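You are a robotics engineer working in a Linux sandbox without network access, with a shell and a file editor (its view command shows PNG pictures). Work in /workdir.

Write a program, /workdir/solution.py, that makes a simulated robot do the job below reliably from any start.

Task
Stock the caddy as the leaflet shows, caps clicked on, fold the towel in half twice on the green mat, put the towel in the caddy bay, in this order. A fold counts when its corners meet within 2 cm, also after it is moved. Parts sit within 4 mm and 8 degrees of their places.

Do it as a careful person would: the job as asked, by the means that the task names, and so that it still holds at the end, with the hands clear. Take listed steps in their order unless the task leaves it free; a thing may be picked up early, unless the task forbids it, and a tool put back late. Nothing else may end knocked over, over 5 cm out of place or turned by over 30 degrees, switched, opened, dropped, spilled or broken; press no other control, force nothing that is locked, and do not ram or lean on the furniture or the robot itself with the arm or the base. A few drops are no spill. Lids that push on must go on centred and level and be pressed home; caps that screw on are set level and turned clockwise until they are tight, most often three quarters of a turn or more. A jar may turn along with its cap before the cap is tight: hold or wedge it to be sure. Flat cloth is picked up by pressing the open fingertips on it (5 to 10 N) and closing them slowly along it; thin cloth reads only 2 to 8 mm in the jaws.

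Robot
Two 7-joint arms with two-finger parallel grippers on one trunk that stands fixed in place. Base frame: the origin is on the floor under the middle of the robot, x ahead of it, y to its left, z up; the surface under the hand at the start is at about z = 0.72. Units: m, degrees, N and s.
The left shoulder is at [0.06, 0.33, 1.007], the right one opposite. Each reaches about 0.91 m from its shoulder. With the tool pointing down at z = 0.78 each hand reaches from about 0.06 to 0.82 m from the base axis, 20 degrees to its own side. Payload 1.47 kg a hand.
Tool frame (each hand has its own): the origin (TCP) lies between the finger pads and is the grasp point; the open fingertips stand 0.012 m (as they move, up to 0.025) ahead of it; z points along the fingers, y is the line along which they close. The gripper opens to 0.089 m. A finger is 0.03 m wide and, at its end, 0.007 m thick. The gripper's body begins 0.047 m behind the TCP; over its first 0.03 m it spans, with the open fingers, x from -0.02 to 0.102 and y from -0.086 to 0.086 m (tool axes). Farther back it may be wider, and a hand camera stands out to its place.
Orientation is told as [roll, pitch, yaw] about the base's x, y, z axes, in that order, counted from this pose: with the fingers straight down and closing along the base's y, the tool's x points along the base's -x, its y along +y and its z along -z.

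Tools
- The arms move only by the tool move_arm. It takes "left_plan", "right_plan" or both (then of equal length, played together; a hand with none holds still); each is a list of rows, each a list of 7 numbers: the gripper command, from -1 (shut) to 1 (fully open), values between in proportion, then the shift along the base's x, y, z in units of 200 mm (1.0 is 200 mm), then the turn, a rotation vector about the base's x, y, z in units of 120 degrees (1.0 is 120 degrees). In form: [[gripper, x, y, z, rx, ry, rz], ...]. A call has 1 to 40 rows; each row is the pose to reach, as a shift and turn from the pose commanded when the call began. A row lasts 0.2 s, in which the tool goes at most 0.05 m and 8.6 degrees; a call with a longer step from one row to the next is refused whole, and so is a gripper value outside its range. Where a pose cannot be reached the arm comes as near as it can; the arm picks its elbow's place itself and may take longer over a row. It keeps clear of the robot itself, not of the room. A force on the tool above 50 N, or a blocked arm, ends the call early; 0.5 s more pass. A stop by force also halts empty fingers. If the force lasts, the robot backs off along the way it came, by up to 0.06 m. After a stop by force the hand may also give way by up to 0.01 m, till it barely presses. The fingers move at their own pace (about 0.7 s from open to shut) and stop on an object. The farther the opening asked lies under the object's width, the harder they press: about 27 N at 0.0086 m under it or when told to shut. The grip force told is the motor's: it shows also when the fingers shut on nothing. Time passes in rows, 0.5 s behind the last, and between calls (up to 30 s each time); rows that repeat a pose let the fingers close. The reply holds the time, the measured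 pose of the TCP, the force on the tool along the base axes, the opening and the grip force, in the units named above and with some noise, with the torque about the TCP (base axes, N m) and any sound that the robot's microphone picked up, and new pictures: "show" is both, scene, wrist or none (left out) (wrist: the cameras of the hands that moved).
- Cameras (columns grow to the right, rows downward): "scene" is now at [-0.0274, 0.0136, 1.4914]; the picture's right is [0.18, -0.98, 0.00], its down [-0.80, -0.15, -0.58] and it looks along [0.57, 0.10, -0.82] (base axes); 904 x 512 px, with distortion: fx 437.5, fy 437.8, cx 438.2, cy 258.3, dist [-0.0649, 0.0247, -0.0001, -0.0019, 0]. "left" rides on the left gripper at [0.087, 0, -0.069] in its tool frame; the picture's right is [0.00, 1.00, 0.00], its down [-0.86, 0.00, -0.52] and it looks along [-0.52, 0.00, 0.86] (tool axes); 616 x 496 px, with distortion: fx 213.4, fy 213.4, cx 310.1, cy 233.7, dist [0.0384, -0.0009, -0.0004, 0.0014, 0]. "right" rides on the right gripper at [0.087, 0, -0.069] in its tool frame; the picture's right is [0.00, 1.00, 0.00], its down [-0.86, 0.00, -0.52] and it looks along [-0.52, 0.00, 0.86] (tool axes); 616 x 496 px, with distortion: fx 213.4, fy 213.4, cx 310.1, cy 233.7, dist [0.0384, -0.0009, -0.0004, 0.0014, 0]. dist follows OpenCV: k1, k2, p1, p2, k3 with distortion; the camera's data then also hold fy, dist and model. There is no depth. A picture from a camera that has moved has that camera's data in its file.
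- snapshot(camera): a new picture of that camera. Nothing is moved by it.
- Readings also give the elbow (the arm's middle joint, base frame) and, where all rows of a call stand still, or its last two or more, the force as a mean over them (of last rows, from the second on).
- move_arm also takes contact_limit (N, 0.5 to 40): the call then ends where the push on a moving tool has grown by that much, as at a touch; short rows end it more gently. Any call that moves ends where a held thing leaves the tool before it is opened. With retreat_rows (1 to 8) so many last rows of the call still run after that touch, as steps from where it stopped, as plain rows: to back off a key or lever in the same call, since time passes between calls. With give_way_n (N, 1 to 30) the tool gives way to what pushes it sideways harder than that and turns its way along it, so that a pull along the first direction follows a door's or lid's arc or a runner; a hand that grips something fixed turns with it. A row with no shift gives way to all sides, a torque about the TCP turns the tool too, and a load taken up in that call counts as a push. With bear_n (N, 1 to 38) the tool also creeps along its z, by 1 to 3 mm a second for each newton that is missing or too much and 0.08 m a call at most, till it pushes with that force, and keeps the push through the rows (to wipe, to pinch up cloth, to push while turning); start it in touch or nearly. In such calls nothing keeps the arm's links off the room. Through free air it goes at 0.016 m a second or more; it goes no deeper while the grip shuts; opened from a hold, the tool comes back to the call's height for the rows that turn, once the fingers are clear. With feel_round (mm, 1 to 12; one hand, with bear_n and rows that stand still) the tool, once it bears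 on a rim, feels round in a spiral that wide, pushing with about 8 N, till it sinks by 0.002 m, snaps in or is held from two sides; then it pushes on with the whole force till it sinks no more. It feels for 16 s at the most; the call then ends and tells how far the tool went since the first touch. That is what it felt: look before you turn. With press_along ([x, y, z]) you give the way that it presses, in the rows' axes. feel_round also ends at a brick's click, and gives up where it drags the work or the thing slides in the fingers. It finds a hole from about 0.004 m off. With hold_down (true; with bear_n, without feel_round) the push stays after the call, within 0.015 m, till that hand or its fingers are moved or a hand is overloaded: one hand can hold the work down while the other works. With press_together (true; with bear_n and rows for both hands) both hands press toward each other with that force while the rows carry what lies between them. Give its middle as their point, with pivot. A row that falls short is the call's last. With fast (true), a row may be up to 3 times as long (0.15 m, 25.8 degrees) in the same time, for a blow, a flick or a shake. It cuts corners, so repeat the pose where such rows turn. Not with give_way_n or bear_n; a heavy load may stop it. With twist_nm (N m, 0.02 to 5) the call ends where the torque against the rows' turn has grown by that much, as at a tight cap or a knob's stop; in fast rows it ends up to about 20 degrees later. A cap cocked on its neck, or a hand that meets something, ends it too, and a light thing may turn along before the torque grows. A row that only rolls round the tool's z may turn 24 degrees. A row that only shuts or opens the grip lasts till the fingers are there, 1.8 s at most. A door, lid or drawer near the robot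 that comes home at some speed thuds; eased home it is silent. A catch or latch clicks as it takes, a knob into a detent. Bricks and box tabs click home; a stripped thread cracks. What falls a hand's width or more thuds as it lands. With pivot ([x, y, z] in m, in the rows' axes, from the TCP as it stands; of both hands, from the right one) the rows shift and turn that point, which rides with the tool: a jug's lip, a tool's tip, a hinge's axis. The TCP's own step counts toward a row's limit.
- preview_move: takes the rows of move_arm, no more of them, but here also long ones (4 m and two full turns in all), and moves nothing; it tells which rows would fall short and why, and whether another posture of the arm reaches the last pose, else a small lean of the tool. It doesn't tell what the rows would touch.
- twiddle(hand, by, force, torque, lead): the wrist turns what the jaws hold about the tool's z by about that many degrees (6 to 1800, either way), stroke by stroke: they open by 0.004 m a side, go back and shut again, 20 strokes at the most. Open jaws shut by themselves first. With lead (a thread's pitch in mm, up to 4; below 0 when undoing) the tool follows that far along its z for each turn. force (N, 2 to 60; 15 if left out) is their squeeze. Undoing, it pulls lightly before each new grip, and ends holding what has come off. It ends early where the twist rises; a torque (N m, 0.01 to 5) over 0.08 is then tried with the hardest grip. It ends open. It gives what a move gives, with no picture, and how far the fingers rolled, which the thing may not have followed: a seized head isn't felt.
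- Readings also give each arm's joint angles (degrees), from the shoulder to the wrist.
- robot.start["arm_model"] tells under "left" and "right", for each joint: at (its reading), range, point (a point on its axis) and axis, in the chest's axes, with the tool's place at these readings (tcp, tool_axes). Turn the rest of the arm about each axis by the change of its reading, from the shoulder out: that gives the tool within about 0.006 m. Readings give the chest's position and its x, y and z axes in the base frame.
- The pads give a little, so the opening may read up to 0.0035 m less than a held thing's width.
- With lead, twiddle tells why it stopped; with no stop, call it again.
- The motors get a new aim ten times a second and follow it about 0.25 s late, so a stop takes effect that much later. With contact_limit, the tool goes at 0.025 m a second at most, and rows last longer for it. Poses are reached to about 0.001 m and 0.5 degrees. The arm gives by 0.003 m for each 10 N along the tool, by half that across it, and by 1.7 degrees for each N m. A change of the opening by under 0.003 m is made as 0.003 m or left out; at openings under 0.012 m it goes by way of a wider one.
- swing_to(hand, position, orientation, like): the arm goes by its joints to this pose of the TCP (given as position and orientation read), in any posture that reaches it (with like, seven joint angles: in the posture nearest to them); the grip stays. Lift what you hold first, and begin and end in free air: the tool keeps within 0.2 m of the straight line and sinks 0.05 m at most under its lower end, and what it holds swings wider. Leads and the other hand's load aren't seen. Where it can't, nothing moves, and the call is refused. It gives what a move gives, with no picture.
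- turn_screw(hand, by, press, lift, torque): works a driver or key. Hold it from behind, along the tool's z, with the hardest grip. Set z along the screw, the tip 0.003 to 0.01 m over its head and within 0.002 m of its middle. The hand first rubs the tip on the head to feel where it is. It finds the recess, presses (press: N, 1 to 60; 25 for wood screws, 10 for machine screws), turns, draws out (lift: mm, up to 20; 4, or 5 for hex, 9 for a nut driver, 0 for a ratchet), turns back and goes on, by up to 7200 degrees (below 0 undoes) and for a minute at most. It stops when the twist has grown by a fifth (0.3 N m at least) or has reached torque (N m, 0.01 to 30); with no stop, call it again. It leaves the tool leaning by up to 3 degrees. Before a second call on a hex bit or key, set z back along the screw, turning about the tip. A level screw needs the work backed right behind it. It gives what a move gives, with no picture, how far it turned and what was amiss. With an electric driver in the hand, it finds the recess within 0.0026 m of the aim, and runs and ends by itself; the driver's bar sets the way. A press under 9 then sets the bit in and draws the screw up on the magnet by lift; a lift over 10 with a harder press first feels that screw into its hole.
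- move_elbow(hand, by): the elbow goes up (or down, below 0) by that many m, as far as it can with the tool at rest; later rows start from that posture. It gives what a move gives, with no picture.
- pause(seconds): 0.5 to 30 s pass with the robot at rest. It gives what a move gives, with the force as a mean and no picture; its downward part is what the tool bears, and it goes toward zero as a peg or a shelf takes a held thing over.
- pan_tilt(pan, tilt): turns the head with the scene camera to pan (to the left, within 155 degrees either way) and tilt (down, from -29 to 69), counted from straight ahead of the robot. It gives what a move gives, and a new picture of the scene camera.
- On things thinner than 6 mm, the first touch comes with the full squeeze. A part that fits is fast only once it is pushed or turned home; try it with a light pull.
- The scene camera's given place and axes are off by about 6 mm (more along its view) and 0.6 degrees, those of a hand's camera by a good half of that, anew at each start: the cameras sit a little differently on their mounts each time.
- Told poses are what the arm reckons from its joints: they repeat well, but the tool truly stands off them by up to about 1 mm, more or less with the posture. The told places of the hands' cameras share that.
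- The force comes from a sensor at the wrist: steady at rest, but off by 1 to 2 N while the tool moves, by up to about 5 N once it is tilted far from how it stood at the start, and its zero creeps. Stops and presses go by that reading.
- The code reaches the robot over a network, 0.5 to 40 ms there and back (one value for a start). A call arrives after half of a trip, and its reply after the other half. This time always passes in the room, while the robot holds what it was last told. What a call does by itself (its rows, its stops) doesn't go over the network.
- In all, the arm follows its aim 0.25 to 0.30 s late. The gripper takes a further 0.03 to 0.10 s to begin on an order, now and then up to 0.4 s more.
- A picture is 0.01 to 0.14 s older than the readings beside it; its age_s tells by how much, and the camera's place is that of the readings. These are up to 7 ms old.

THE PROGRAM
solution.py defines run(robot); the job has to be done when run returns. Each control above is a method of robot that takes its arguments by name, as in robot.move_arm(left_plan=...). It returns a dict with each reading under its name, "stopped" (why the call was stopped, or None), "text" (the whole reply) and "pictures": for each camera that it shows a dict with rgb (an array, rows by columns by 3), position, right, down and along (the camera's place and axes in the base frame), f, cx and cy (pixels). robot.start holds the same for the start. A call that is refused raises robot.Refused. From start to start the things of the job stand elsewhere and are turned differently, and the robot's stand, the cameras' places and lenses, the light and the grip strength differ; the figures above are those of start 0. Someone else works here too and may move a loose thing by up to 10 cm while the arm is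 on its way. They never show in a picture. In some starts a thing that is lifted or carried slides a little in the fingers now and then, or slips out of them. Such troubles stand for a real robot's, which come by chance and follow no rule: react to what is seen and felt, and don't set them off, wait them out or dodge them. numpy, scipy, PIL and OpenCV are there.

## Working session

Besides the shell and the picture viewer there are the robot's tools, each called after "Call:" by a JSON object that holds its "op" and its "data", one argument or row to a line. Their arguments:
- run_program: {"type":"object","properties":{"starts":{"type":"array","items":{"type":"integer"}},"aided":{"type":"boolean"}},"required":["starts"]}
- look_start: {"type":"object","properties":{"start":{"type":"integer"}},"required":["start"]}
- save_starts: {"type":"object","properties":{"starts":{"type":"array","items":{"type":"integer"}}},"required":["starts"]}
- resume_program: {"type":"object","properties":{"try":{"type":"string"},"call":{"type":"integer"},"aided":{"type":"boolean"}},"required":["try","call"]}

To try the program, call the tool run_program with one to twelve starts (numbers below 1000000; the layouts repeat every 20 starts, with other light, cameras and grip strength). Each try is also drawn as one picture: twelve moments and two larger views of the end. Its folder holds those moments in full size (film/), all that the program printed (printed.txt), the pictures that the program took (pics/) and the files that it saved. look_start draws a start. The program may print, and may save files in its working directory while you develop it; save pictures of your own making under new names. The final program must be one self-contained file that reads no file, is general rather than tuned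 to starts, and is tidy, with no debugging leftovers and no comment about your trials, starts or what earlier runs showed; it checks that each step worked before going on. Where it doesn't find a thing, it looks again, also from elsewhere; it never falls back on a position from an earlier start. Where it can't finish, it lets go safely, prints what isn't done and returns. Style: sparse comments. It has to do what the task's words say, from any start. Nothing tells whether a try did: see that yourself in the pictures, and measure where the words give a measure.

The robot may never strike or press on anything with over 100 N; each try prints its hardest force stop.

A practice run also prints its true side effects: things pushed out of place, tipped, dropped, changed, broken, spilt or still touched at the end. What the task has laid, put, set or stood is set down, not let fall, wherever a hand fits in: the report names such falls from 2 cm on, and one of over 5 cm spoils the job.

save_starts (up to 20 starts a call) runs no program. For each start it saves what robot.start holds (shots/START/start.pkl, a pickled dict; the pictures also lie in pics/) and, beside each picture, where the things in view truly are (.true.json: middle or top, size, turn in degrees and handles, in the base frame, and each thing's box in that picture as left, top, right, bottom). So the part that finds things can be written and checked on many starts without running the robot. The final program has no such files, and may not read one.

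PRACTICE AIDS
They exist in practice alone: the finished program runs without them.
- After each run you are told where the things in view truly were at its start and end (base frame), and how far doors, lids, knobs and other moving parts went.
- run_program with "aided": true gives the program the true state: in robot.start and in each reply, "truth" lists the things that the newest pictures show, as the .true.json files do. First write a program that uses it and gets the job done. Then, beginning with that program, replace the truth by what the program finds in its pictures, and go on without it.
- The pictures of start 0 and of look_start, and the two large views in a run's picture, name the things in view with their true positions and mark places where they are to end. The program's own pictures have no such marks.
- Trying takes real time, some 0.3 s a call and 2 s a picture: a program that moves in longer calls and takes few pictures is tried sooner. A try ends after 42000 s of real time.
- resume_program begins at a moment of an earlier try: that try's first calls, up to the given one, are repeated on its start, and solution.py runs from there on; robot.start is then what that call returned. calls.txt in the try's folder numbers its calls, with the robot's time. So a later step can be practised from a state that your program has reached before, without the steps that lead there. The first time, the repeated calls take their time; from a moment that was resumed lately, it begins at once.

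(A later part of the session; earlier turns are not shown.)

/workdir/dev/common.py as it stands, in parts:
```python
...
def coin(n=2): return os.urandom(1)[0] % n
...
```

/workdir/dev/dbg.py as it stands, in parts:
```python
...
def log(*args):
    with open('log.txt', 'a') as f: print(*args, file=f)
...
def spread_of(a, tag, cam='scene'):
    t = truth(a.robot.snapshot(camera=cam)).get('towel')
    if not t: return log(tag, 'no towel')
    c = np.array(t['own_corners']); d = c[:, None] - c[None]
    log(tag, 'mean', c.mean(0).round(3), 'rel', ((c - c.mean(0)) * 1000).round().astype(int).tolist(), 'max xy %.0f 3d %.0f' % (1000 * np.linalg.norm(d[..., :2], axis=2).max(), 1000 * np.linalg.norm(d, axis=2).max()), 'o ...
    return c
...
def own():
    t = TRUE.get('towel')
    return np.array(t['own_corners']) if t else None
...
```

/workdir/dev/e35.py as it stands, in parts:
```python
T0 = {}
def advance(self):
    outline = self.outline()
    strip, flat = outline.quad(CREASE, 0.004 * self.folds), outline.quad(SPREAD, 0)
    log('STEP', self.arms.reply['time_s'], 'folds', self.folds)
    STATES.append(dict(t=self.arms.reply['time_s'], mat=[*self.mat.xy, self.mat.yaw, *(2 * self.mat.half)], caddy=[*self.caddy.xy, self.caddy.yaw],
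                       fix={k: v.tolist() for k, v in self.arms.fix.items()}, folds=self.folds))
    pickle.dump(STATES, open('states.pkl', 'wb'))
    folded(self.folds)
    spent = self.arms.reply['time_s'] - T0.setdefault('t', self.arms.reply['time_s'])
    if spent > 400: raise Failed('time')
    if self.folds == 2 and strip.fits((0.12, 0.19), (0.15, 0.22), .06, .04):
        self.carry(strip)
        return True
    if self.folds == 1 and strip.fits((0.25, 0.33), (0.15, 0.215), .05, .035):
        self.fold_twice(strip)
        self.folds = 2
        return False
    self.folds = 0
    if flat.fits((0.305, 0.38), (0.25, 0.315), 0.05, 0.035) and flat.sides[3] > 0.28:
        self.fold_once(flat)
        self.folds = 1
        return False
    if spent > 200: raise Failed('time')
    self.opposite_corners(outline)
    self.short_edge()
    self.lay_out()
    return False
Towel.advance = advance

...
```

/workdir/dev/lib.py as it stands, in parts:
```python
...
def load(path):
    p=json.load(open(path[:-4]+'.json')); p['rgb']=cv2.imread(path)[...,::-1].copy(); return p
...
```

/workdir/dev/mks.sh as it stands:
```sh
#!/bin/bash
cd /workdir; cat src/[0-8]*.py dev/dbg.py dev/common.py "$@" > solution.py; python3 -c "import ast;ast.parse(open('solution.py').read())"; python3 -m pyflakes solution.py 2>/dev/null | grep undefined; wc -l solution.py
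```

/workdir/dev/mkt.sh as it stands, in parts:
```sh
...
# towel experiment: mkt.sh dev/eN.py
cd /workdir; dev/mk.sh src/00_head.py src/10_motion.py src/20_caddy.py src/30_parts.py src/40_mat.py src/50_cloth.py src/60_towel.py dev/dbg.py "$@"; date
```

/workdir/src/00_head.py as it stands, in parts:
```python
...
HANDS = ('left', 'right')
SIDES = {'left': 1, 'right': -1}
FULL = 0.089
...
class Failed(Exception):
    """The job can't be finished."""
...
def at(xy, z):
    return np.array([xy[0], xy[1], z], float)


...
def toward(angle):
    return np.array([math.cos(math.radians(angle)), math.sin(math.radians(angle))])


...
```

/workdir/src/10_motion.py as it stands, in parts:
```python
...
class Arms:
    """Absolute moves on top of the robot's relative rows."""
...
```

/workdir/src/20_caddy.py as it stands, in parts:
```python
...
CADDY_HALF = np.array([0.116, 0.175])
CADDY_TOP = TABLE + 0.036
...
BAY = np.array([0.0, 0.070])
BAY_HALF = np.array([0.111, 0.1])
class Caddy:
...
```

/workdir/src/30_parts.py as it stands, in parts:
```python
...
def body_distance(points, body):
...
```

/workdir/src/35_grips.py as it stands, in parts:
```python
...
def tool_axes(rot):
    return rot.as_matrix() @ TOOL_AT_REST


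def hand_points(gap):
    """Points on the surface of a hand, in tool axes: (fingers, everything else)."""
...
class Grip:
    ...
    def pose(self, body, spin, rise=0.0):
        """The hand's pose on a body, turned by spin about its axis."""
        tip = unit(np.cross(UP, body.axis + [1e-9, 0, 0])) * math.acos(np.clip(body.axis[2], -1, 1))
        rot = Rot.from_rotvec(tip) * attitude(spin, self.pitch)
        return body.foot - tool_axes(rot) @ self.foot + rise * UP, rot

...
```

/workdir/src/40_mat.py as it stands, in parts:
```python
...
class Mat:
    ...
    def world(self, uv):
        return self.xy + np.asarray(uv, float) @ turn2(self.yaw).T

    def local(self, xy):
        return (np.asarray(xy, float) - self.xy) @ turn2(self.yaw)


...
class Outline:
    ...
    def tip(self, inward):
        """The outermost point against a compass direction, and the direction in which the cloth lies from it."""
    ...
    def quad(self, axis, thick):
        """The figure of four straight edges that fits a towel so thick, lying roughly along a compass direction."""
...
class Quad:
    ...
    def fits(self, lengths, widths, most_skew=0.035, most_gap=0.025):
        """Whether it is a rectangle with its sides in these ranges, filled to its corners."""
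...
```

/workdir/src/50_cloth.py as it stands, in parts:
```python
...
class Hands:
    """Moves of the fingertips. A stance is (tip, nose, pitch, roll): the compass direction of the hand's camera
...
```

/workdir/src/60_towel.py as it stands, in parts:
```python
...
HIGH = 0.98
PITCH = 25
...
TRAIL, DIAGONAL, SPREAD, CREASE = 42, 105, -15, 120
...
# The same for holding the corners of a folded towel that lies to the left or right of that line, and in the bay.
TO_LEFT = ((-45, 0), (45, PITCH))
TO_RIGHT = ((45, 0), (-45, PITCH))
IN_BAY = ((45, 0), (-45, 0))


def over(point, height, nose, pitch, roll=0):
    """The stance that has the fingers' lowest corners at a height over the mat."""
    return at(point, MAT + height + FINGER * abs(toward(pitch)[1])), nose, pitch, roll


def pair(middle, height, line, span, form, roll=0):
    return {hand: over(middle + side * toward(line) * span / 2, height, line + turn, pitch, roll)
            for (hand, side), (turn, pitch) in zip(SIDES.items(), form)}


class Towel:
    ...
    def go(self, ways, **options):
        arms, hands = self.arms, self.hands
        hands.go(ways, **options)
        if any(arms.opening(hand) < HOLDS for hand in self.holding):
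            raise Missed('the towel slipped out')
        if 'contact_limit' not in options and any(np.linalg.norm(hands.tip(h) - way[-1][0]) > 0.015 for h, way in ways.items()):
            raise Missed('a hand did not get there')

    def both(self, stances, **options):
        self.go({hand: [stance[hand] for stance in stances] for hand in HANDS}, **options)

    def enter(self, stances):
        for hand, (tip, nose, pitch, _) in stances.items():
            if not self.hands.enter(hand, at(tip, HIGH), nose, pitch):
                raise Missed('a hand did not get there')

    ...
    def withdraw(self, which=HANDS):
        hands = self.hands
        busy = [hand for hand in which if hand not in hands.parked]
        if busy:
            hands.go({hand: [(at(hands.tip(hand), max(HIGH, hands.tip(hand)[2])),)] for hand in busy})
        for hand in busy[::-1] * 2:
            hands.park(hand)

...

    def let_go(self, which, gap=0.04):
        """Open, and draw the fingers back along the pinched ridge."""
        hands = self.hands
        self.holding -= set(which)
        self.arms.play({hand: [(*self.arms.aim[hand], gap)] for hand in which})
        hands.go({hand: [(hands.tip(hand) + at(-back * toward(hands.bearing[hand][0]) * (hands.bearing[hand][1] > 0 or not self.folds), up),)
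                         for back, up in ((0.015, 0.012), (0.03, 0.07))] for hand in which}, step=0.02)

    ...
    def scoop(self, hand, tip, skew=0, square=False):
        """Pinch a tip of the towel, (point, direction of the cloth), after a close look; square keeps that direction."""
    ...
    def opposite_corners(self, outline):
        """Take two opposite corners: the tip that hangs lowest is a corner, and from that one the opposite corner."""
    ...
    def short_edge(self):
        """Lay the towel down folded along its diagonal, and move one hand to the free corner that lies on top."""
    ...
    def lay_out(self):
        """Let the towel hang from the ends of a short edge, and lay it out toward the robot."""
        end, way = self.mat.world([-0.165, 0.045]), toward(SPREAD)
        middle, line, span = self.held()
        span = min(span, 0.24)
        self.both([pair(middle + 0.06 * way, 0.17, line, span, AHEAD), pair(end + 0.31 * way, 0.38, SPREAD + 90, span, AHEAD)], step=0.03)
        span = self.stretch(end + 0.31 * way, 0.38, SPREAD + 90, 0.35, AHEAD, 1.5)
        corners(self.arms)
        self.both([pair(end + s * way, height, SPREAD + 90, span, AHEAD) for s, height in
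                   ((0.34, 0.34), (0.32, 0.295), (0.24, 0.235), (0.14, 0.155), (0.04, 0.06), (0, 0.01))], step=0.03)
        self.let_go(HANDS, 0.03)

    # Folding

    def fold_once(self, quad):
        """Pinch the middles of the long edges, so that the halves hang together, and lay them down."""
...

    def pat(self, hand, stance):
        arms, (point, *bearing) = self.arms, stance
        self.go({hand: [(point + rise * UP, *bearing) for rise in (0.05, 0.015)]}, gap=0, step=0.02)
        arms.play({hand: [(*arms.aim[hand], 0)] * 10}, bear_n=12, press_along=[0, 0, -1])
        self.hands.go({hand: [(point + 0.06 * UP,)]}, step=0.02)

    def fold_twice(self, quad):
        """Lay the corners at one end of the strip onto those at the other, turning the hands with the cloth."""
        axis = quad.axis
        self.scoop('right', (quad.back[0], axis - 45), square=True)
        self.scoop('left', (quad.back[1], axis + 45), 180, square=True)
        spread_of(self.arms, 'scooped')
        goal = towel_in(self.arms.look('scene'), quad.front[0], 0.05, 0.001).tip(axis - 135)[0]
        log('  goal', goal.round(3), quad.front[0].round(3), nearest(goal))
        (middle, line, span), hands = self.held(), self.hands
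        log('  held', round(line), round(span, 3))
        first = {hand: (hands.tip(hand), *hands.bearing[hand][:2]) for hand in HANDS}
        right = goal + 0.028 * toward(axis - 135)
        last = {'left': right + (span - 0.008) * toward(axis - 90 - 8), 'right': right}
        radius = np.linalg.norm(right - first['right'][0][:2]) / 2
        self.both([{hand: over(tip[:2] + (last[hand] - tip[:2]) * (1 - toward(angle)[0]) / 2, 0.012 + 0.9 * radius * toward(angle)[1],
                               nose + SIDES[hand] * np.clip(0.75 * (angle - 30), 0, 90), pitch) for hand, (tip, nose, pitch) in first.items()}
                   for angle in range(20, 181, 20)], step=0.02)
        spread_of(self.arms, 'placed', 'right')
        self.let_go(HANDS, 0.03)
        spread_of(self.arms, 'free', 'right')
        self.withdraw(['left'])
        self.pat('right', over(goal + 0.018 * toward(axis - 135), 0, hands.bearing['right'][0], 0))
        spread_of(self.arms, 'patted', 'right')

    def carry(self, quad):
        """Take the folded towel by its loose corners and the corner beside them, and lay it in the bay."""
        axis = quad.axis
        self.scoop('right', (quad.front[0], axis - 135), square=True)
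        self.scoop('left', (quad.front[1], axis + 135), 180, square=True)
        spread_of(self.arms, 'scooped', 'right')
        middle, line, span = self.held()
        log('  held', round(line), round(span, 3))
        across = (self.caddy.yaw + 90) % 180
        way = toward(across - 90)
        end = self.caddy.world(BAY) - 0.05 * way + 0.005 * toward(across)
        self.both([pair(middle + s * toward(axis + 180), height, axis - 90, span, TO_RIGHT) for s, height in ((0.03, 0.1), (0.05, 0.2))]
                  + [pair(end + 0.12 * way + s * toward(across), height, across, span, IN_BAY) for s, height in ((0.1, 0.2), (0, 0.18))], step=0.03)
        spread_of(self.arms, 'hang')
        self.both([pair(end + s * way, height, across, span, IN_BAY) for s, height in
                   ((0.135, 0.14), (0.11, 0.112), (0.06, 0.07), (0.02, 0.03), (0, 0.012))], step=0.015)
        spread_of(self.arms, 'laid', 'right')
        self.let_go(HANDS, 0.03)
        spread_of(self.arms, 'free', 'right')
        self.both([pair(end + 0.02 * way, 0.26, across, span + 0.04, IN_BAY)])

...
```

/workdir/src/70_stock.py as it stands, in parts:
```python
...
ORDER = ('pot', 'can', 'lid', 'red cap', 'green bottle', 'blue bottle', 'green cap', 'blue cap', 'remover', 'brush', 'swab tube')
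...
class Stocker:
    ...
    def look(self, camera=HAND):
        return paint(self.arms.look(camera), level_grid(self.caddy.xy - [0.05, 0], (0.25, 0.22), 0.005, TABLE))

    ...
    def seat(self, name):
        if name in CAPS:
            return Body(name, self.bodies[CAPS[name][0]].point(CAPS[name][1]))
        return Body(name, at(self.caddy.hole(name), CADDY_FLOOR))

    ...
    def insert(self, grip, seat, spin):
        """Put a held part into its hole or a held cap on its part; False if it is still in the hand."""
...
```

```bash
cd /workdir; cat src/20_caddy.py src/35_grips.py; sed -n 1,60p src/30_parts.py
```

```text
# ---------------------------------------------------------------- the caddy

# Caddy axes: u toward the row of large holes, v toward the bay. Holes as (u, v, radius), after the leaflet.
HOLES = {
    'can': (0.072, -0.0693, 0.0277), 'pot': (0.072, -0.1395, 0.0267),
    'blue bottle': (0.0, -0.0693, 0.0207), 'green bottle': (0.0, -0.1395, 0.0207),
    'swab tube': (-0.0701, -0.0571, 0.0155), 'brush': (-0.0701, -0.1032, 0.0135), 'remover': (-0.0701, -0.1493, 0.0155),
}
CADDY_HALF = np.array([0.116, 0.175])
CADDY_TOP = TABLE + 0.036
CADDY_FLOOR = TABLE + 0.005
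PLATE = np.array([0.0, -0.104])
BAY = np.array([0.0, 0.070])
BAY_HALF = np.array([0.111, 0.1])


class Caddy:
    def __init__(self, x, y, yaw):
        self.xy, self.yaw = np.array([x, y], float), float(yaw)

    def world(self, uv):
        return self.xy + np.asarray(uv, float) @ turn2(self.yaw).T

    def local(self, xy):
        return (np.asarray(xy, float) - self.xy) @ turn2(self.yaw)

    def hole(self, name):
        return self.world(HOLES[name][:2])

    def ground(self, xy):
        """The height of what a thing at these places rests on."""
        uv = self.local(xy)
        sunk = (np.abs(uv - BAY) < BAY_HALF).all(-1)
        around = np.where(xy[..., 1] > self.xy[1] + 0.21, MAT, TABLE)
        return np.where((np.abs(uv) > CADDY_HALF).any(-1), around, np.where(sunk, CADDY_FLOOR, CADDY_TOP))


def lifted(xy, z):
    return np.concatenate([xy, np.broadcast_to(z, xy.shape[:-1])[..., None]], -1)


def level_grid(centre, half, cell, z):
    xs, ys = (np.arange(c - h, c + h + cell / 2, cell) for c, h in zip(centre, np.broadcast_to(half, 2)))
    return lifted(np.stack(np.meshgrid(xs, ys, indexing='ij'), -1), z)


def log_grey(view, blur=0.7):
    return np.log(cv2.GaussianBlur(view.rgb.astype(np.float32).mean(2), (0, 0), blur) + 6)


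def spot_caddy(view, centre, half, yaws):
    """Match the pattern of holes in a picture; returns the caddy and the match (up to 1)."""
    cell = 0.002
    grid = level_grid(centre, np.add(half, 0.14), cell, CADDY_TOP)
    image = view.sample(log_grey(view), grid, 5.5)
    patch = level_grid((0, 0), 0.14, cell, 0)[..., :2]
    best = (-1.0, None)
    for yaw in yaws:
        uv = patch @ turn2(yaw) + PLATE
        plate = ((np.abs(uv[..., 0]) < 0.109) & (np.abs(uv[..., 1] - PLATE[1]) < 0.066)).astype(np.float32)
        depth = np.max([1 - (np.hypot(uv[..., 0] - u, uv[..., 1] - v) / r) ** 4 for u, v, r in HOLES.values()], 0)
        shape = -np.clip(depth, 0, 1).astype(np.float32)
        shape = (shape - (shape * plate).sum() / plate.sum()) * plate
        total, squares = (cv2.matchTemplate(power, plate, cv2.TM_CCORR) for power in (image - 4, (image - 4) ** 2))
        spread = np.maximum(squares - total ** 2 / plate.sum(), 0.01 * plate.sum())
        match = cv2.matchTemplate(image - 4, shape, cv2.TM_CCORR) / np.sqrt(spread * (shape ** 2).sum())
        i, j = np.unravel_index(match.argmax(), match.shape)
        if match[i, j] > best[0]:
            middle = grid[i + len(patch) // 2, j + len(patch) // 2, :2]
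            best = (float(match[i, j]), Caddy(*(middle - turn2(yaw) @ PLATE), yaw))
    return best[1], best[0]


def peak_offsets(response, offsets):
    """Where each row of responses peaks, between samples, and how high."""
    index = np.clip(response.argmax(1), 1, response.shape[1] - 2)
    before, top, after = (response[np.arange(len(response)), index + k] for k in (-1, 0, 1))
    shift = np.clip(0.5 * (before - after) / np.minimum(before - 2 * top + after, -1e-9), -1, 1)
    return offsets[index] + shift * (offsets[1] - offsets[0]), np.where(np.abs(shift) < 1, top, 0)


def hole_rims(view, caddy, names, reach):
    """Pixels on the rims of the named holes, each with its hole's (u, v, radius)."""
    grey = log_grey(view)
    ring = np.array([toward(a) for a in range(0, 360, 8)])
    offsets = np.linspace(-reach, reach, 25)
    pixels, holes = [np.zeros((0, 2))], [np.zeros((0, 3))]
    for name in names:
        centre, radius = caddy.hole(name), HOLES[name][2]
        inner, outer = (view.sample(grey, lifted(centre + ring[:, None] * (radius + offsets + d)[:, None], CADDY_TOP), 9)
                        for d in (-0.0006, 0.0006))
        offset, strength = peak_offsets(outer - inner, offsets)
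        rim = view.project(lifted(centre + ring * (radius + offset)[:, None], CADDY_TOP))
        keep = (strength > 0.06) & (np.maximum(inner, outer).max(1) < 8) & in_sight(view, rim)
        pixels.append(rim[keep])
        holes.append(np.tile(HOLES[name], (keep.sum(), 1)))
    return np.vstack(pixels), np.vstack(holes)


def in_sight(view, pixels):
    """Whether pixels lie in the picture and, for a hand camera, clear of the hand."""
    height, width = view.rgb.shape[:2]
    x, y = ((pixels - view.centre) / view.f).transpose(-1, *range(pixels.ndim - 1))
    inside = (pixels[..., 0] > 2) & (pixels[..., 0] < width - 3) & (pixels[..., 1] > 2) & (pixels[..., 1] < height - 3)
    if view.gap is None:
        return inside
    inner = (view.gap / 2 - 0.003) / 0.132
    between = (np.abs(x) < inner) & (y < 0.78)
    beside = y < 0.08 + 0.5 * (np.abs(x) - inner - 0.2).clip(0, 1)
    return inside & (between | beside)


def fit_caddy(views, caddy, names, calibrate=False):
    """Refine the caddy's pose on hole rims, and with calibrate the camera's mounting error too.

    Returns the caddy, the mounting error and the share of rim points that agree."""
    state = np.r_[caddy.xy, math.radians(caddy.yaw), views[0].fix]
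    prior, free = state.copy(), 9 if calibrate else 3
    spread = np.array([0.02, 0.02, 0.1, 0.004, 0.004, 0.004, 0.007, 0.007, 0.007])

    def unpack(values):
        full = np.r_[values, state[free:]]
        return Caddy(full[0], full[1], math.degrees(full[2])), [view.with_fix(full[3:]) for view in views]

    def misfit(values, rims):
        caddy, fixed = unpack(values)
        errors = [np.linalg.norm(caddy.local(view.on_level(pixels, CADDY_TOP)[:, :2]) - holes[:, :2], axis=1) - holes[:, 2]
                  for view, (pixels, holes) in zip(fixed, rims) if len(pixels)]
        return np.concatenate([*errors, (values - prior[:free]) / spread[:free] * 0.0005])

    share = 0.0
    for reach in (0.008, 0.005, 0.0025, 0.0015):
        caddy, fixed = unpack(state[:free])
        rims = [hole_rims(view, caddy, names, reach) for view in fixed]
        state[:free] = optimize.least_squares(misfit, state[:free], args=(rims,), loss='cauchy', f_scale=reach / 5,
                                              x_scale=spread[:free], max_nfev=20).x
        share = (np.abs(misfit(state[:free], rims)[:-free]) < 0.0007).sum() / (45 * len(names) * len(views))
    return unpack(state[:free])[0], state[3:], share



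# ---------------------------------------------------------------- choosing grips

SPINS = np.arange(-345, 15, 15)
# Heights over a part's foot at which the fingers may end, best first.
GRIPS = {'can': (0.09, 0.102), 'pot': (0.04, 0.052), 'blue bottle': (0.042, 0.056), 'green bottle': (0.042, 0.056),
         'remover': (0.037, 0.042), 'swab tube': (0.042, 0.058), 'brush': (0.038, 0.058), 'lid': (0.003,),
         'red cap': (0.005, 0.013), 'blue cap': (0.005, 0.013), 'green cap': (0.005, 0.013)}


def finger_reach(gap):
    return math.sqrt(0.05 ** 2 - ((gap - 0.02) / 2) ** 2) - 0.0245


def tool_axes(rot):
    return rot.as_matrix() @ TOOL_AT_REST


def hand_points(gap):
    """Points on the surface of a hand, in tool axes: (fingers, everything else)."""
    tip = finger_reach(gap)
    fingers = [(x, side * (gap / 2 + thick), tip - back) for side in (-1, 1) for x in np.linspace(-0.015, 0.015, 5)
               for back, thick in ((0, 0), (0, 0.007), (0.01, 0.013), (0.02, 0.013), (0.032, 0.013), (0.045, 0.013))]
    elbow = [np.interp(gap, (0, 0.026, 0.05, 0.066, 0.089), values) for values in
             ((0.052, 0.063, 0.074, 0.08, 0.088), (-0.04, -0.047, -0.053, -0.06, -0.071))]
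    link = [*np.linspace((gap / 2 + 0.013, tip - 0.03), elbow, 7), *np.linspace(elbow, (0.051, -0.1), 4)[1:]]
    rest = [(x, side * y, z) for y, z in link for side in (-1, 1) for x in (-0.007, 0.007)]
    rest += [(x, y, -0.047) for x in np.linspace(-0.022, 0.022, 5) for y in np.linspace(-0.051, 0.051, 9)]
    rest += [(side * np.interp(-z, (0.047, 0.11), (0.022, 0.036)), y, z) for side in (-1, 1)
             for y in np.linspace(-0.051, 0.051, 7) for z in np.arange(-0.062, -0.16, -0.015)]
    rest += [(*(0.045 * toward(a)), z) for a in range(0, 360, 30) for z in np.arange(-0.17, -0.27, -0.02)]
    rest += [(x, y, z) for x, z in ((0.05, -0.085), (0.065, -0.08), (0.078, -0.074), (0.09, -0.068), (0.1, -0.068),
                                    (0.111, -0.075), (0.111, -0.09), (0.1, -0.105)) for y in (-0.017, 0, 0.017)]
    return np.array(fingers), np.array(rest)


def room_for(points, bodies, caddy):
    """Least distance of each set of points from the bodies, the caddy and the leaflet that stands behind it."""
    uv = caddy.local(points[..., :2])
    outside = np.linalg.norm(np.maximum(np.abs(uv) - CADDY_HALF, 0), axis=-1)
    inside = np.clip((BAY_HALF - np.abs(uv - BAY)).min(-1), 0, np.maximum(points[..., 2] - CADDY_FLOOR, 0) * 5)
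    room = np.hypot(outside + inside, np.maximum(points[..., 2] - CADDY_TOP, 0) * 2)
    room = np.minimum(room, np.minimum(caddy.xy[0] + 0.2 - points[..., 0], (points[..., 2] - TABLE) * 5))
    middle = points.reshape(-1, 3).mean(0)
    for body in bodies:
        if np.linalg.norm(body.foot[:2] - middle[:2]) < 0.33:
            room = np.minimum(room, body_distance(points, body))
    return room.min(-1)


def spins_on(body):
    """The hand's turns about a part's axis that are worth trying; on a lying part the fingers stay about level."""
    if abs(body.axis[2]) > 0.9:
        return SPINS
    return (heading(body.axis) + np.add.outer([0, 180], [0, -10, 10, -19, 19]).ravel()) % 360 - 360


class Grip:
    """How a part is held: at a pitch to the fingers, which end at a height over its foot and reach depth past its axis."""

    def __init__(self, name, pitch, low, depth=0.012):
        c, s = toward(pitch)
        self.name, self.pitch, self.width = name, pitch, 2 * SHAPES[name].radius
        self.axis = np.array([s, 0, -c])
        height = low + 0.015 * abs(s) + depth * abs(c)
        if abs(pitch) > 60:
            height = SHAPES[name].height - height if abs(pitch) > 100 else SHAPES[name].height * 0.45
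        self.foot = np.array([0, 0, finger_reach(self.width) - depth]) - height * self.axis

    def body(self, pos, rot):
        return Body(self.name, pos + tool_axes(rot) @ self.foot, tool_axes(rot) @ self.axis)

    def points(self):
        """Points on the held part, in tool axes."""
        shape, across = SHAPES[self.name], np.array([[0, 1, 0], np.cross(self.axis, [0, 1, 0])])
        return np.array([self.foot + z * self.axis + shape.radius * toward(angle) @ across
                         for z in np.linspace(0, shape.height, 7) for angle in range(0, 360, 30)])

    def pose(self, body, spin, rise=0.0):
        """The hand's pose on a body, turned by spin about its axis."""
        tip = unit(np.cross(UP, body.axis + [1e-9, 0, 0])) * math.acos(np.clip(body.axis[2], -1, 1))
        rot = Rot.from_rotvec(tip) * attitude(spin, self.pitch)
        return body.foot - tool_axes(rot) @ self.foot + rise * UP, rot

    def rooms(self, body, play, bodies, caddy):
        """The hand's clearance at each spin, with the fingers open by play a side."""
        fingers, rest = hand_points(self.width + 2 * play)
        poses = [(pos, tool_axes(rot)) for pos, rot in (self.pose(body, spin) for spin in spins_on(body))]
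        rooms = np.zeros(len(poses))
        usable = [k for k, (_, axes) in enumerate(poses) if axes[2, 2] < -0.45]
        if usable and body_distance(rest, Body(self.name, self.foot, self.axis)).min() > 0.004:
            points = np.array([poses[k][0] + np.vstack([fingers, rest]) @ poses[k][1].T for k in usable])
            rooms[usable] = room_for(points, bodies, caddy)
        return rooms

# ---------------------------------------------------------------- the parts

COLOURS = ('red', 'orange', 'yellow', 'green', 'teal', 'blue', 'white', 'dark', 'wood', 'metal')
HUES = {'red': (358, 11, 0.3), 'orange': (20, 7, 0.62), 'yellow': (46, 8, 0.58), 'green': (127, 19, 0.33),
        'teal': (180, 14, 0.35), 'blue': (222, 15, 0.42)}
WOOD = np.array([0.86, 0.78, 0.62])


class Shape:
    """A round part: outline points (height, radius in mm) with the colour from each point to the next."""

    def __init__(self, *outline):
        self.z, self.r = (np.array([point[k] for point in outline]) / 1000 for k in (0, 1))
        self.colours = [COLOURS.index(point[2]) for point in outline]
        self.height, self.radius = self.z[-1], self.r.max()
        self.main = max(set(self.colours) - {COLOURS.index('metal')},
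                        key=lambda c: np.diff(self.z)[np.array(self.colours[:-1]) == c].sum())

    def radius_at(self, z):
        return np.interp(z, self.z + np.arange(len(self.z)) * 1e-7, self.r)


def spray_bottle(colour):
    return Shape((0, 19, colour), (72, 19, colour), (82, 11, 'white'), (82, 10.5, 'white'), (92, 10.5, 'white'),
                 (92, 6.5, 'white'), (104, 6.5, 'white'))


def plain_cap(colour, height=27, radius=13.3):
    return Shape((0, radius, colour), (height, radius, colour))


SHAPES = {
    'can': Shape((0, 26, 'metal'), (40, 26, 'red'), (112, 26, 'metal'), (122, 26, 'metal'), (133, 19, 'metal'),
                 (140, 10.5, 'white'), (149, 10.5, 'white'), (149, 6.5, 'white'), (161, 6.5, 'white')),
    'blue bottle': spray_bottle('blue'),
    'green bottle': spray_bottle('green'),
    'pot': Shape((0, 25, 'white'), (68, 25, 'white'), (72, 22, 'white'), (82, 22, 'white')),
    'remover': Shape((0, 14, 'orange'), (55, 14, 'orange'), (61, 9, 'dark'), (75, 9, 'dark')),
    'swab tube': Shape((0, 14, 'yellow'), (65, 14, 'white'), (65, 14.3, 'white'), (78, 14.3, 'white')),
    'brush': Shape((0, 11.7, 'dark'), (45, 11.7, 'metal'), (57, 11.7, 'dark'), (57, 10, 'dark'), (76, 12.7, 'dark'),
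                   (80, 11, 'dark')),
    'lid': plain_cap('teal', 17, 25),
    'red cap': plain_cap('red'),
    'blue cap': plain_cap('blue'),
    'green cap': plain_cap('green'),
}


class Body:
    """A part at a pose: the middle of its foot and the direction of its axis."""

    def __init__(self, name, foot, axis=UP):
        self.name, self.shape = name, SHAPES[name]
        self.foot, self.axis = np.array(foot, float), unit(axis)

    def point(self, height):
        return self.foot + self.axis * height

    @property
```

View /workdir/start0/pics/000_scene.png

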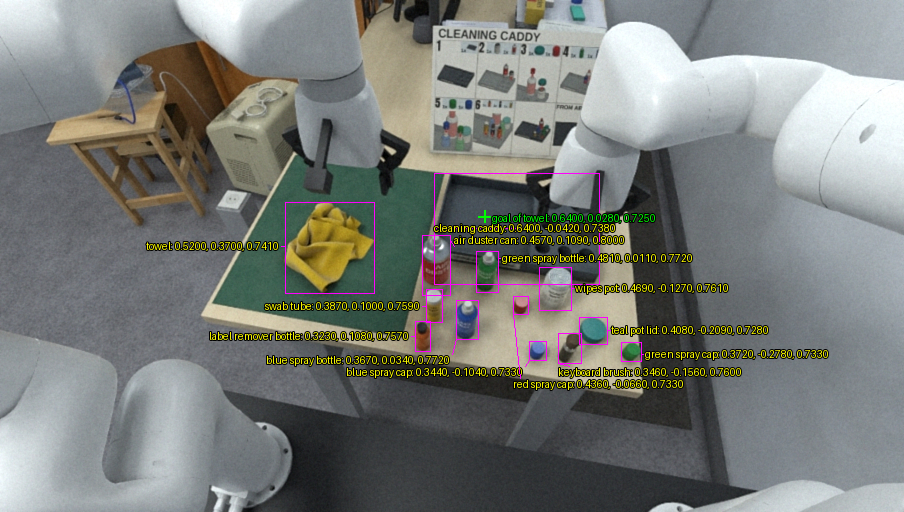

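```bash
cd /workdir; cp src/60_towel.py old/60_towel_v5.py
python - <<'E'
import re
p='src/60_towel.py'; s=open(p).read()
s=s.replace('''TO_LEFT = ((-45, 0), (45, PITCH))
TO_RIGHT = ((45, 0), (-45, PITCH))
IN_BAY = ((45, 0), (-45, 0))
''','''TO_RIGHT = ((-135, PITCH), (-45, PITCH))
IN_BAY = ((-135, 40), (-45, -5, -10))
''')
s=s.replace('''def pair(middle, height, line, span, form, roll=0):
    return {hand: over(middle + side * toward(line) * span / 2, height, line + turn, pitch, roll)
            for (hand, side), (turn, pitch) in zip(SIDES.items(), form)}''','''def pair(middle, height, line, span, form):
    return {hand: over(middle + side * toward(line) * span / 2, height, line + turn, *leans)
            for (hand, side), (turn, *leans) in zip(SIDES.items(), form)}''')
s=s.replace('def over(point, height, nose, pitch, roll=0):','def over(point, height, nose, pitch, roll=0):')
s=s.replace('''    def let_go(self, which, gap=0.04):
        """Open, and draw the fingers back along the pinched ridge."""''','''    def let_go(self, which, gap=0.04, back=0.015):
        """Open, and draw the fingers back along the pinched ridge."""''')
s=s.replace('''        hands.go({hand: [(hands.tip(hand) + at(-back * toward(hands.bearing[hand][0]) * (hands.bearing[hand][1] > 0 or not self.folds), up),)
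                         for back, up in ((0.015, 0.012), (0.03, 0.07))] for hand in which}, step=0.02)''','''        hands.go({hand: [(hands.tip(hand) + at(-k * back * toward(hands.bearing[hand][0]), up),)
                         for k, up in ((1, 0.012), (2, 0.07))] for hand in which}, step=0.02)''')
s=s.replace('''        spread_of(self.arms, 'placed', 'right')
        self.let_go(HANDS, 0.03)''','''        spread_of(self.arms, 'placed', 'right')
        self.let_go(HANDS, 0.03, 0)''')
s=s.replace('''        self.scoop('left', (quad.front[1], axis + 135), 180, square=True)''','''        self.scoop('left', (quad.front[1], axis + 135), square=True)''')
s=s.replace('''        self.let_go(HANDS, 0.03)
        spread_of(self.arms, 'free', 'right')
        self.both([pair(end + 0.02 * way, 0.26, across, span + 0.04, IN_BAY)])''','''        self.let_go(HANDS, 0.03, 0)
        spread_of(self.arms, 'free', 'right')
        self.both([pair(end + 0.02 * toward(across), 0.26, across, span + 0.04, IN_BAY)])''')
open(p,'w').write(s)
E
cd dev; for f in "((-135,40),(-45,-5,-10))" "((-135,40),(-45,0,-15))" "((-135,40),(-60,0,-15))" "((-120,40),(-60,0,-15))" "((-135,40,-10),(-70,5,-15))"; do echo $f; python harness.py "STEPS='carry'" "IN_BAY=$f" 0 6 9 17; done
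```

```text
((-135,40),(-45,-5,-10))
 0 carry   t 45 hand   23 arm  180 part   31 caddy    0 j7 148 j4  50 ik   0 j6  60 tiltl  40 tiltr  35 caddy@l[3,-25,2]
 6 carry   t 45 hand    9 arm  175 part   31 caddy    0 j7 130 j4  48 ik   0 j6  51 tiltl  42 tiltr  25 caddy@l[2,-27,2]
 9 carry   t 46 hand   10 arm  173 part  -35 caddy    0 j7 143 j4  56 ik   1 j6  52 tiltl  40 tiltr  26 part@l[6,-43,6] caddy@l[2,-43,2] ik@l[1, -42, 5]
17 carry   t 45 hand    9 arm  176 part   31 caddy    0 j7 133 j4  65 ik   1 j6  50 tiltl  40 tiltr  25 caddy@l[3,-27,2] ik@l[4, -26, 6]
((-135,40),(-45,0,-15))
 0 carry   t 45 hand   16 arm  174 part   29 caddy    0 j7 148 j4  50 ik   0 j6  60 tiltl  40 tiltr  35 part@r[3,-38,1] caddy@l[3,-25,2]
 6 carry   t 45 hand    3 arm  172 part   29 caddy    0 j7 130 j4  48 ik   0 j6  51 tiltl  42 tiltr  25 part@r[2,-40,1] caddy@l[2,-27,2]
 9 carry   t 46 hand    4 arm  173 part  -35 caddy    0 j7 143 j4  56 ik   1 j6  52 tiltl  40 tiltr  26 part@l[6,-43,6] caddy@l[2,-43,2] ik@l[1, -42, 5]
17 carry   t 45 hand    4 arm  173 part   29 caddy    0 j7 133 j4  67 ik   1 j6  50 tiltl  40 tiltr  25 part@r[3,-40,1] caddy@l[3,-27,2] ik@l[4, -26, 6]
((-135,40),(-60,0,-15))
 0 carry   t 45 hand   17 arm  170 part   24 caddy    0 j7 148 j4  50 ik   0 j6  60 tiltl  40 tiltr  35 part@r[3,-38,1] caddy@l[3,-25,2]
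 6 carry   t 45 hand    9 arm  167 part   24 caddy    0 j7 130 j4  48 ik   0 j6  51 tiltl  42 tiltr  25 part@r[2,-40,1] caddy@l[2,-27,2]
 9 carry   t 46 hand   12 arm  168 part  -35 caddy    0 j7 143 j4  56 ik   1 j6  52 tiltl  40 tiltr  26 part@l[6,-43,6] caddy@l[2,-43,2] ik@l[1, -42, 5]
17 carry   t 45 hand   10 arm  167 part   24 caddy    0 j7 133 j4  67 ik   1 j6  50 tiltl  40 tiltr  25 part@r[3,-40,1] caddy@l[3,-27,2] ik@l[4, -26, 6]
((-120,40),(-60,0,-15))
 0 carry   t 45 hand   20 arm  153 part   24 caddy    0 j7 148 j4  50 ik   0 j6  68 tiltl  40 tiltr  35 part@r[3,-38,1] caddy@l[3,-25,2]
 6 carry   t 45 hand    7 arm  151 part   24 caddy    0 j7 130 j4  48 ik   0 j6  51 tiltl  41 tiltr  25 part@r[2,-40,1] caddy@l[2,-27,2]
 9 carry   t 46 hand   10 arm  157 part  -26 caddy    0 j7 143 j4  56 ik   0 j6  52 tiltl  40 tiltr  26 part@l[6,-43,6] caddy@l[2,-43,2]
17 carry   t 45 hand    9 arm  157 part   24 caddy    0 j7 133 j4  67 ik   0 j6  43 tiltl  40 tiltr  25 part@r[3,-40,1] caddy@l[3,-27,2]
((-135,40,-10),(-70,5,-15))
 0 carry   t 45 hand   36 arm  181 part   19 caddy    0 j7 148 j4  50 ik   0 j6  60 tiltl  41 tiltr  35 part@r[3,-38,1] caddy@l[3,-25,2]
 6 carry   t 45 hand   13 arm  175 part   19 caddy    0 j7 130 j4  47 ik   0 j6  51 tiltl  44 tiltr  25 part@r[2,-40,1] caddy@l[2,-27,2]
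 9 carry   t 46 hand   16 arm  173 part  -39 caddy    0 j7 143 j4  56 ik   0 j6  52 tiltl  41 tiltr  26 part@l[4,-43,4] caddy@l[2,-43,2]
17 carry   t 45 hand   14 arm  177 part   19 caddy    0 j7 133 j4  64 ik   0 j6  43 tiltl  41 tiltr  25 part@r[3,-40,1] caddy@l[3,-27,2]
```

```bash
cd /workdir/dev; python - <<'E'
s=open('harness.py').read()
s=s.replace("""        worst['hand']=min(worst['hand'],cKDTree(cl['left']).query(cl['right'])[0].min())""","""        v=cKDTree(cl['left']).query(cl['right'])[0].min()
        if v<worst['hand']: worst['hand']=v; WHERE['hand']=tag""")
open('harness.py','w').write(s)
E
cat > t_bay.py <<'E'
import sys; sys.path.insert(0,'/workdir/dev')
exec(open('/workdir/dev/lib.py').read())
from scipy.spatial import cKDTree
L=pickle.load(open('/workdir/tmp/layouts.pkl','rb'))
S=pickle.load(open('/workdir/shots/0/start.pkl','rb'))
class R: start=S
A=Arms(R); H=Hands(A)
def setup(k):
    caddy=Caddy(*L[k]['caddy']); s=Stocker.__new__(Stocker); s.caddy,s.bodies=caddy,{}
    for n in ORDER: s.bodies[n]=s.seat(n)
    return caddy,list(s.bodies.values())
def ev(x,k,span=0.128):
    caddy,bodies=SET[k]
    across=(caddy.yaw+90)%180; way=toward(across-90)
    out=[1,1,1]
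    for s,hh,gap in ((0,0.012,0.024),(0,0.05,0.024),(0.06,0.07,0),(0.135,0.14,0)):
        end=caddy.world(BAY)-0.05*way+x[6]/1000*toward(across)
        st=pair(end+s*way,hh,across,span,(x[:3],x[3:6])); cl={}
        for h in HANDS:
            pos,rot=H.pose(h,*st[h]); full=cl[h]=pos+np.vstack(hand_points(gap))@tool_axes(rot).T
            out[1]=min(out[1],*(body_distance(full,b).min() for b in bodies))
            uv=caddy.local(full[:,:2]); outside=np.linalg.norm(np.maximum(np.abs(uv)-CADDY_HALF,0),axis=-1); inside=(BAY_HALF-np.abs(uv-BAY)).min(-1)
            out[2]=min(out[2],np.where(full[:,2]<CADDY_TOP,inside,np.hypot(outside+np.maximum(inside,0),full[:,2]-CADDY_TOP)).min())
        out[0]=min(out[0],cKDTree(cl['left']).query(cl['right'])[0].min())
    return np.array(out)*1000
SET={k:setup(k) for k in (0,6,9,17)}
if __name__=='__main__':
  for ks in ((0,6),(9,)):
    x0=np.array([-135,25,0,-45,25,0,0.])
    def f(x):
        e=np.min([ev(x,k) for k in ks],0)
        return -(np.minimum(e-[10,0,-8],[14,18,14]).min()+0.1*np.minimum(e,[25,20,10]).sum())+0.04*np.abs(x-x0).sum()
    r=optimize.differential_evolution(f,[(-180,-100),(-10,40),(-20,20),(-80,0),(-10,40),(-20,20),(-8,8)],maxiter=25,popsize=6,seed=1,polish=False)
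    print(ks,r.x.round(),[ev(r.x,k).round() for k in ks])
E
time python t_bay.py
```

```text
(0, 6) [-159.   37.    9.  -50.   -0.   -3.   -1.] [array([24., 17.,  6.]), array([24., 17.,  6.])]
(9,) [-152.   -6.    8.  -77.   36.    8.    3.] [array([24., 14.,  6.])]
real	0m39.437s
user	0m39.587s
sys	0m0.040s
```

```bash
cd /workdir; python - <<'E'
p='src/60_towel.py'; s=open(p).read()
s=s.replace('''IN_BAY = ((-135, 40), (-45, -5, -10))
''','''IN_BAY = {'right': ((-155, 35, 8), (-50, 0, -3)), 'left': ((-130, 0, 3), (-25, 35, -8))}
''')
s=s.replace('''        end = self.caddy.world(BAY) - 0.05 * way + 0.005 * toward(across)
''','''        end = self.caddy.world(BAY) - 0.05 * way
        form = IN_BAY['right' if self.caddy.world(BAY)[1] > self.caddy.xy[1] else 'left']
''')
s=s.replace('span, IN_BAY)','span, form)').replace('span + 0.04, IN_BAY)','span + 0.04, form)')
s=s.replace("pair(end + 0.02 * toward(across), 0.26,","pair(end, 0.26,")
s=s.replace('''        spread_of(self.arms, 'laid', 'right')
        self.let_go(HANDS, 0.03, 0)''','''        spread_of(self.arms, 'laid', 'right')
        self.let_go(HANDS, 0.024, 0)''')
open(p,'w').write(s)
E
cd dev; python harness.py "STEPS='twice,carry'" 0 2 6 9 10 14 17
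```

```text
 0 twice   t 47 hand   38 arm  165 part  180 caddy   25 j7 106 j4  50 ik   0 j6  40 tiltl   0 tiltr  35 caddy@r[-5,-15,1]
 0 carry   t 45 hand   20 arm  186 part   14 caddy    3 j7 148 j4  50 ik   0 j6  60 tiltl  36 tiltr  35 part@r[13,-39,10] caddy@l[3,-26,2] hand@r[13,-39,10]
 2 twice   t 47 hand   31 arm  156 part  211 caddy   48 j7 101 j4  57 ik   0 j6  40 tiltl   0 tiltr  25
 2 carry   t 46 hand   13 arm  169 part   14 caddy    3 j7 143 j4  56 ik   0 j6  52 tiltl  36 tiltr  26 part@r[13,-41,10] caddy@l[3,-29,2] hand@r[11,-27,20]
 6 twice   t 48 hand   31 arm  155 part  196 caddy   38 j7  96 j4  56 ik   0 j6  40 tiltl  15 tiltr  25
 6 carry   t 45 hand   12 arm  185 part   16 caddy    3 j7 130 j4  47 ik   0 j6  51 tiltl  43 tiltr  25 part@r[4,-40,3] caddy@l[2,-27,2] hand@r[-7,-6,20]
 9 twice   t 47 hand   31 arm  155 part   30 caddy   50 j7 101 j4  57 ik   0 j6  40 tiltl   0 tiltr  26
 9 carry   t 46 hand   17 arm  173 part   -5 caddy    3 j7 143 j4  54 ik   0 j6  52 tiltl  31 tiltr  36 part@l[2,-43,1] caddy@r[2,-56,2] hand@r[-6,-13,21]
10 twice   t 47 hand   38 arm  161 part  199 caddy   37 j7  98 j4  50 ik   0 j6  40 tiltl  11 tiltr  35
10 carry   t 45 hand   20 arm  194 part   14 caddy    3 j7 138 j4  46 ik   0 j6  66 tiltl  38 tiltr  35 part@r[8,-40,5] caddy@l[4,-27,2] hand@r[6,-40,3]
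14 twice   t 48 hand   31 arm  157 part  252 caddy   84 j7  99 j4  56 ik   0 j6  41 tiltl   7 tiltr  25
14 carry   t 46 hand   12 arm  185 part   14 caddy    3 j7 133 j4  46 ik   0 j6  49 tiltl  43 tiltr  25 part@r[13,-46,10] caddy@l[2,-33,2] hand@r[9,-29,20]
17 twice   t 48 hand   31 arm  168 part  198 caddy   38 j7 109 j4  57 ik   0 j6  45 tiltl   0 tiltr  25
17 carry   t 45 hand   13 arm  187 part   14 caddy    3 j7 133 j4  56 ik   0 j6  43 tiltl  36 tiltr  25 part@r[13,-40,10] caddy@l[3,-27,2] hand@r[-7,-6,20]
```

```bash
cd /workdir/dev; sed -i 's/end=caddy.world(BAY)-0.05\*way+x\[6\]\/1000\*toward(across)/end=caddy.world(BAY)-x[7]\/1000*way+x[6]\/1000*toward(across)/; s/x0=np.array(\[-135,25,0,-45,25,0,0.\])/x0=np.array([-135,25,0,-45,25,0,0.,50])/; s/(-20,20),(-8,8)\],maxiter=25,popsize=6/(-20,20),(-8,8),(35,55)],maxiter=50,popsize=8/; s/\[14,18,14\]/[16,22,14]/; s/(0.06,0.07,0),(0.135,0.14,0)/(0.06,0.07,0),(0.1,0.1,0),(0.135,0.14,0)/' t_bay.py; time python t_bay.py
```

```text
(0, 6) [-154.   35.    5.  -47.    5.   -9.   -2.   49.] [array([26., 16.,  6.]), array([27., 16.,  6.])]
(9,) [-151.    1.   15.  -74.   37.   10.    5.   49.] [array([25., 16.,  6.])]
real	2m30.978s
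user	2m31.079s
sys	0m0.063s
```

```bash
cd /workdir; python - <<'E'
p='src/60_towel.py'; s=open(p).read()
s=s.replace('''IN_BAY = {'right': ((-155, 35, 8), (-50, 0, -3)), 'left': ((-130, 0, 3), (-25, 35, -8))}''','''IN_BAY = {'right': ((-155, 37, 5), (-47, 5, -9)), 'left': ((-150, 0, 15), (-72, 38, 10))}''')
s=s.replace('''        self.both([pair(middle + s * toward(axis + 180), height, axis - 90, span, TO_RIGHT) for s, height in ((0.03, 0.1), (0.05, 0.2))]
                  + [pair(end + 0.12 * way + s * toward(across), height, across, span, form) for s, height in ((0.1, 0.2), (0, 0.18))], step=0.03)''','''        self.both([pair(middle + s * toward(axis + 180), height, axis - 90, span, form) for s, height in ((0.03, 0.1), (0.05, 0.2))]
                  + [pair(end + 0.12 * way + s * toward(across), height, across, span, form) for s, height in ((0.1, 0.2), (0, 0.18))], step=0.03)''')
s=s.replace('''TO_RIGHT = ((-135, PITCH), (-45, PITCH))
''','')
open(p,'w').write(s)
E
cd dev; python harness.py "STEPS='carry'" 0 2 6 9 10 14 17
```

```text
 0 carry   t 45 hand   29 arm  196 part   16 caddy    3 j7 160 j4  50 ik   0 j6  60 tiltl  37 tiltr  35 part@r[3,-39,1] caddy@l[3,-26,2] hand@r[13,-27,20]
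 2 carry   t 46 hand   19 arm  181 part   16 caddy    3 j7 155 j4  55 ik   0 j6  52 tiltl  37 tiltr  26 part@r[3,-42,1] caddy@l[3,-29,2] hand@r[4,-19,20]
 6 carry   t 45 hand   21 arm  183 part   16 caddy    3 j7 143 j4  46 ik   0 j6  55 tiltl  44 tiltr  25 part@r[2,-40,1] caddy@l[2,-27,2] hand@r[0,-15,20]
 9 carry   t 46 hand   17 arm  117 part   17 caddy    0 j7 144 j4  53 ik   0 j6  52 tiltl  33 tiltr  39 part@l[4,-43,3] caddy@r[2,-56,2] hand@r[2,-26,21]
10 carry   t 45 hand   20 arm  200 part   16 caddy    3 j7 150 j4  46 ik   0 j6  68 tiltl  40 tiltr  35 part@r[4,-40,1] caddy@l[4,-27,2] hand@r[16,-37,19]
14 carry   t 46 hand   18 arm  181 part   16 caddy    3 j7 146 j4  46 ik   0 j6  51 tiltl  44 tiltr  25 part@r[3,-46,1] caddy@l[2,-33,2] hand@r[2,-20,20]
17 carry   t 45 hand   19 arm  182 part   16 caddy    3 j7 146 j4  56 ik   0 j6  43 tiltl  37 tiltr  25 part@r[3,-40,1] caddy@l[3,-27,2] hand@r[1,-15,20]
```

```bash
cd /workdir; python - <<'E'
p='src/60_towel.py'; s=open(p).read()
s=s.replace('''    def pat(self, hand, stance):''','''    def unfold(self, quad):
        """Spread an uneven strip again by the corners that stand out."""
        self.scoop('right', (quad.back[0], quad.axis - 45), square=True)
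        self.scoop('left', (quad.front[0], quad.axis - 135), square=True)
        self.lay_out()

    def pat(self, hand, stance):''')
s=s.replace('''        spread_of(self.arms, 'free', 'right')
        self.both([pair(end, 0.26, across, span + 0.04, form)])''','''        spread_of(self.arms, 'free', 'right')
        corner = self.hands.tip('right')[:2] - 0.01 * toward(across - 45)
        self.both([pair(end, 0.26, across, span + 0.04, form)])
        self.withdraw(['left'])
        self.arms.look('scene')
        if form is IN_BAY['right']:
            self.go({'right': [over(corner + 0.02 * toward(across), 0.2, across, 0)]}, gap=0)
            self.pat('right', over(corner, 0.003, across, 0))
            spread_of(self.arms, 'patted', 'right')''')
open(p,'w').write(s)
s=open('dev/e35.py').read()
a=s.index("    if spent > 400"); b=s.index("Towel.advance = advance")
s=s[:a]+'''    if spent > 520: raise Failed('time')
    if self.folds == 2 and strip.fits((0.12, 0.19), (0.15, 0.22), .06, .04):
        self.carry(strip)
        return True
    if self.folds == 1 and strip.fits((0.25, 0.33), (0.14, 0.215), .06, .04):
        c = own(); worst = np.sort(np.linalg.norm(c[:, None] - c[None], axis=2)[np.triu_indices(4, 1)])[1]
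        way = toward(CREASE - 90)
        log('  FOLD1 gap', T0['gap'], 'worst', round(1000 * worst), 'edge', [round(1000 * (self.crease - p) @ way) for p in (strip.front[0], strip.back[0])],
            'true', [round(1000 * (self.crease - p[:2]) @ way) for p in c])
        if self.hands.enter('left', at(strip.front[0] - 0.05 * toward(CREASE - 135), HIGH), CREASE + 45, 0):
            self.go({'left': [over(strip.front[0] + 0.02 * toward(CREASE - 135), 0.04, CREASE + 45, -10)]}, gap=FULL)
            self.arms.look('left'); self.withdraw()
        if worst > 0.019 and spent < 330:
            self.folds = 0
            self.unfold(strip)
            return False
        self.fold_twice(strip)
        self.folds = 2
        return False
    self.folds = 0
    if flat.fits((0.305, 0.38), (0.25, 0.315), 0.05, 0.035) and flat.sides[3] > 0.28:
        T0['gap'] = (0.05, 0.08)[coin()]
        self.fold_once(flat)
        self.folds = 1
        return False
    if spent > 260: raise Failed('time')
    self.opposite_corners(outline)
    self.short_edge()
    self.lay_out()
    return False
GAP = lambda: T0['gap']
ROUNDS = 14
'''+s[b:]
open('dev/e36.py','w').write(s)
E
dev/mks.sh dev/e36.py; cd dev; cat mock2.py | head -60; python harness.py "STEPS='carry'" 0 6 17
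```

```text
1977 solution.py
# runs solution.py's stocking blind with ideal kinematics and ideal sight, to catch crashes
import sys,glob,json,pickle,numpy as np,os
from scipy.spatial.transform import Rotation as Rot
src=open('/workdir/dev/mock.py').read()
k=int(sys.argv[1]); G={}; exec(compile(open('/workdir/solution.py').read(),'solution.py','exec'),G)
exec(src[src.index('class Robot'):src.index("os.chdir")].replace("        s.pics=","        #").replace("        s.shots=","        #"))
Robot.snapshot=lambda s,camera:{'pictures':{camera:s.start['pictures'][camera]}}
T={}
for f in glob.glob(f'/workdir/shots/{k}/pics/*.true.json'): T.update({t['name']:t for t in json.load(open(f))['things']})
S=G['Stocker']; c=T['cleaning caddy']
G['TRUE'].update({G['NAMES'].get(n,n):dict(t,t=0) for n,t in T.items()})
def survey(s): s.caddy=G['Caddy'](*c['centre'][:2],c['yaw']+90); s.hands.enter('right',[.5,-.2,.98],0)
def find(s): s.bodies.update({G['NAMES'][n]:G['Body'](G['NAMES'][n],G['at'](t['centre'],.72)) for n,t in T.items() if n in G['NAMES'] and G['NAMES'][n] not in s.placed})
def inspect(s,g): s.bodies[g.name]=g; return True
def push(s,l): s.arms.snaps+=1
S.survey,S.find_parts,S.confirm,S.inspect,S.push=survey,find,lambda s,b,r:b,inspect,push
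G['paint']=lambda v,w:v
os.chdir('/workdir/tmp'); open('log.txt','w')
G['run'](Robot())
 0 carry   t 55 hand   29 arm  196 part   16 caddy    3 j7 160 j4  50 ik   0 j6  60 tiltl  37 tiltr  35 part@r[3,-39,1] caddy@l[3,-26,2] hand@r[13,-27,20]
 6 carry   t 55 hand   21 arm  183 part   16 caddy    3 j7 143 j4  46 ik   0 j6  55 tiltl  44 tiltr  25 part@r[2,-40,1] caddy@l[2,-27,2] hand@r[0,-15,20]
17 carry   t 55 hand   19 arm  182 part   16 caddy    3 j7 146 j4  56 ik   0 j6  43 tiltl  37 tiltr  25 part@r[3,-40,1] caddy@l[3,-27,2] hand@r[1,-15,20]
```

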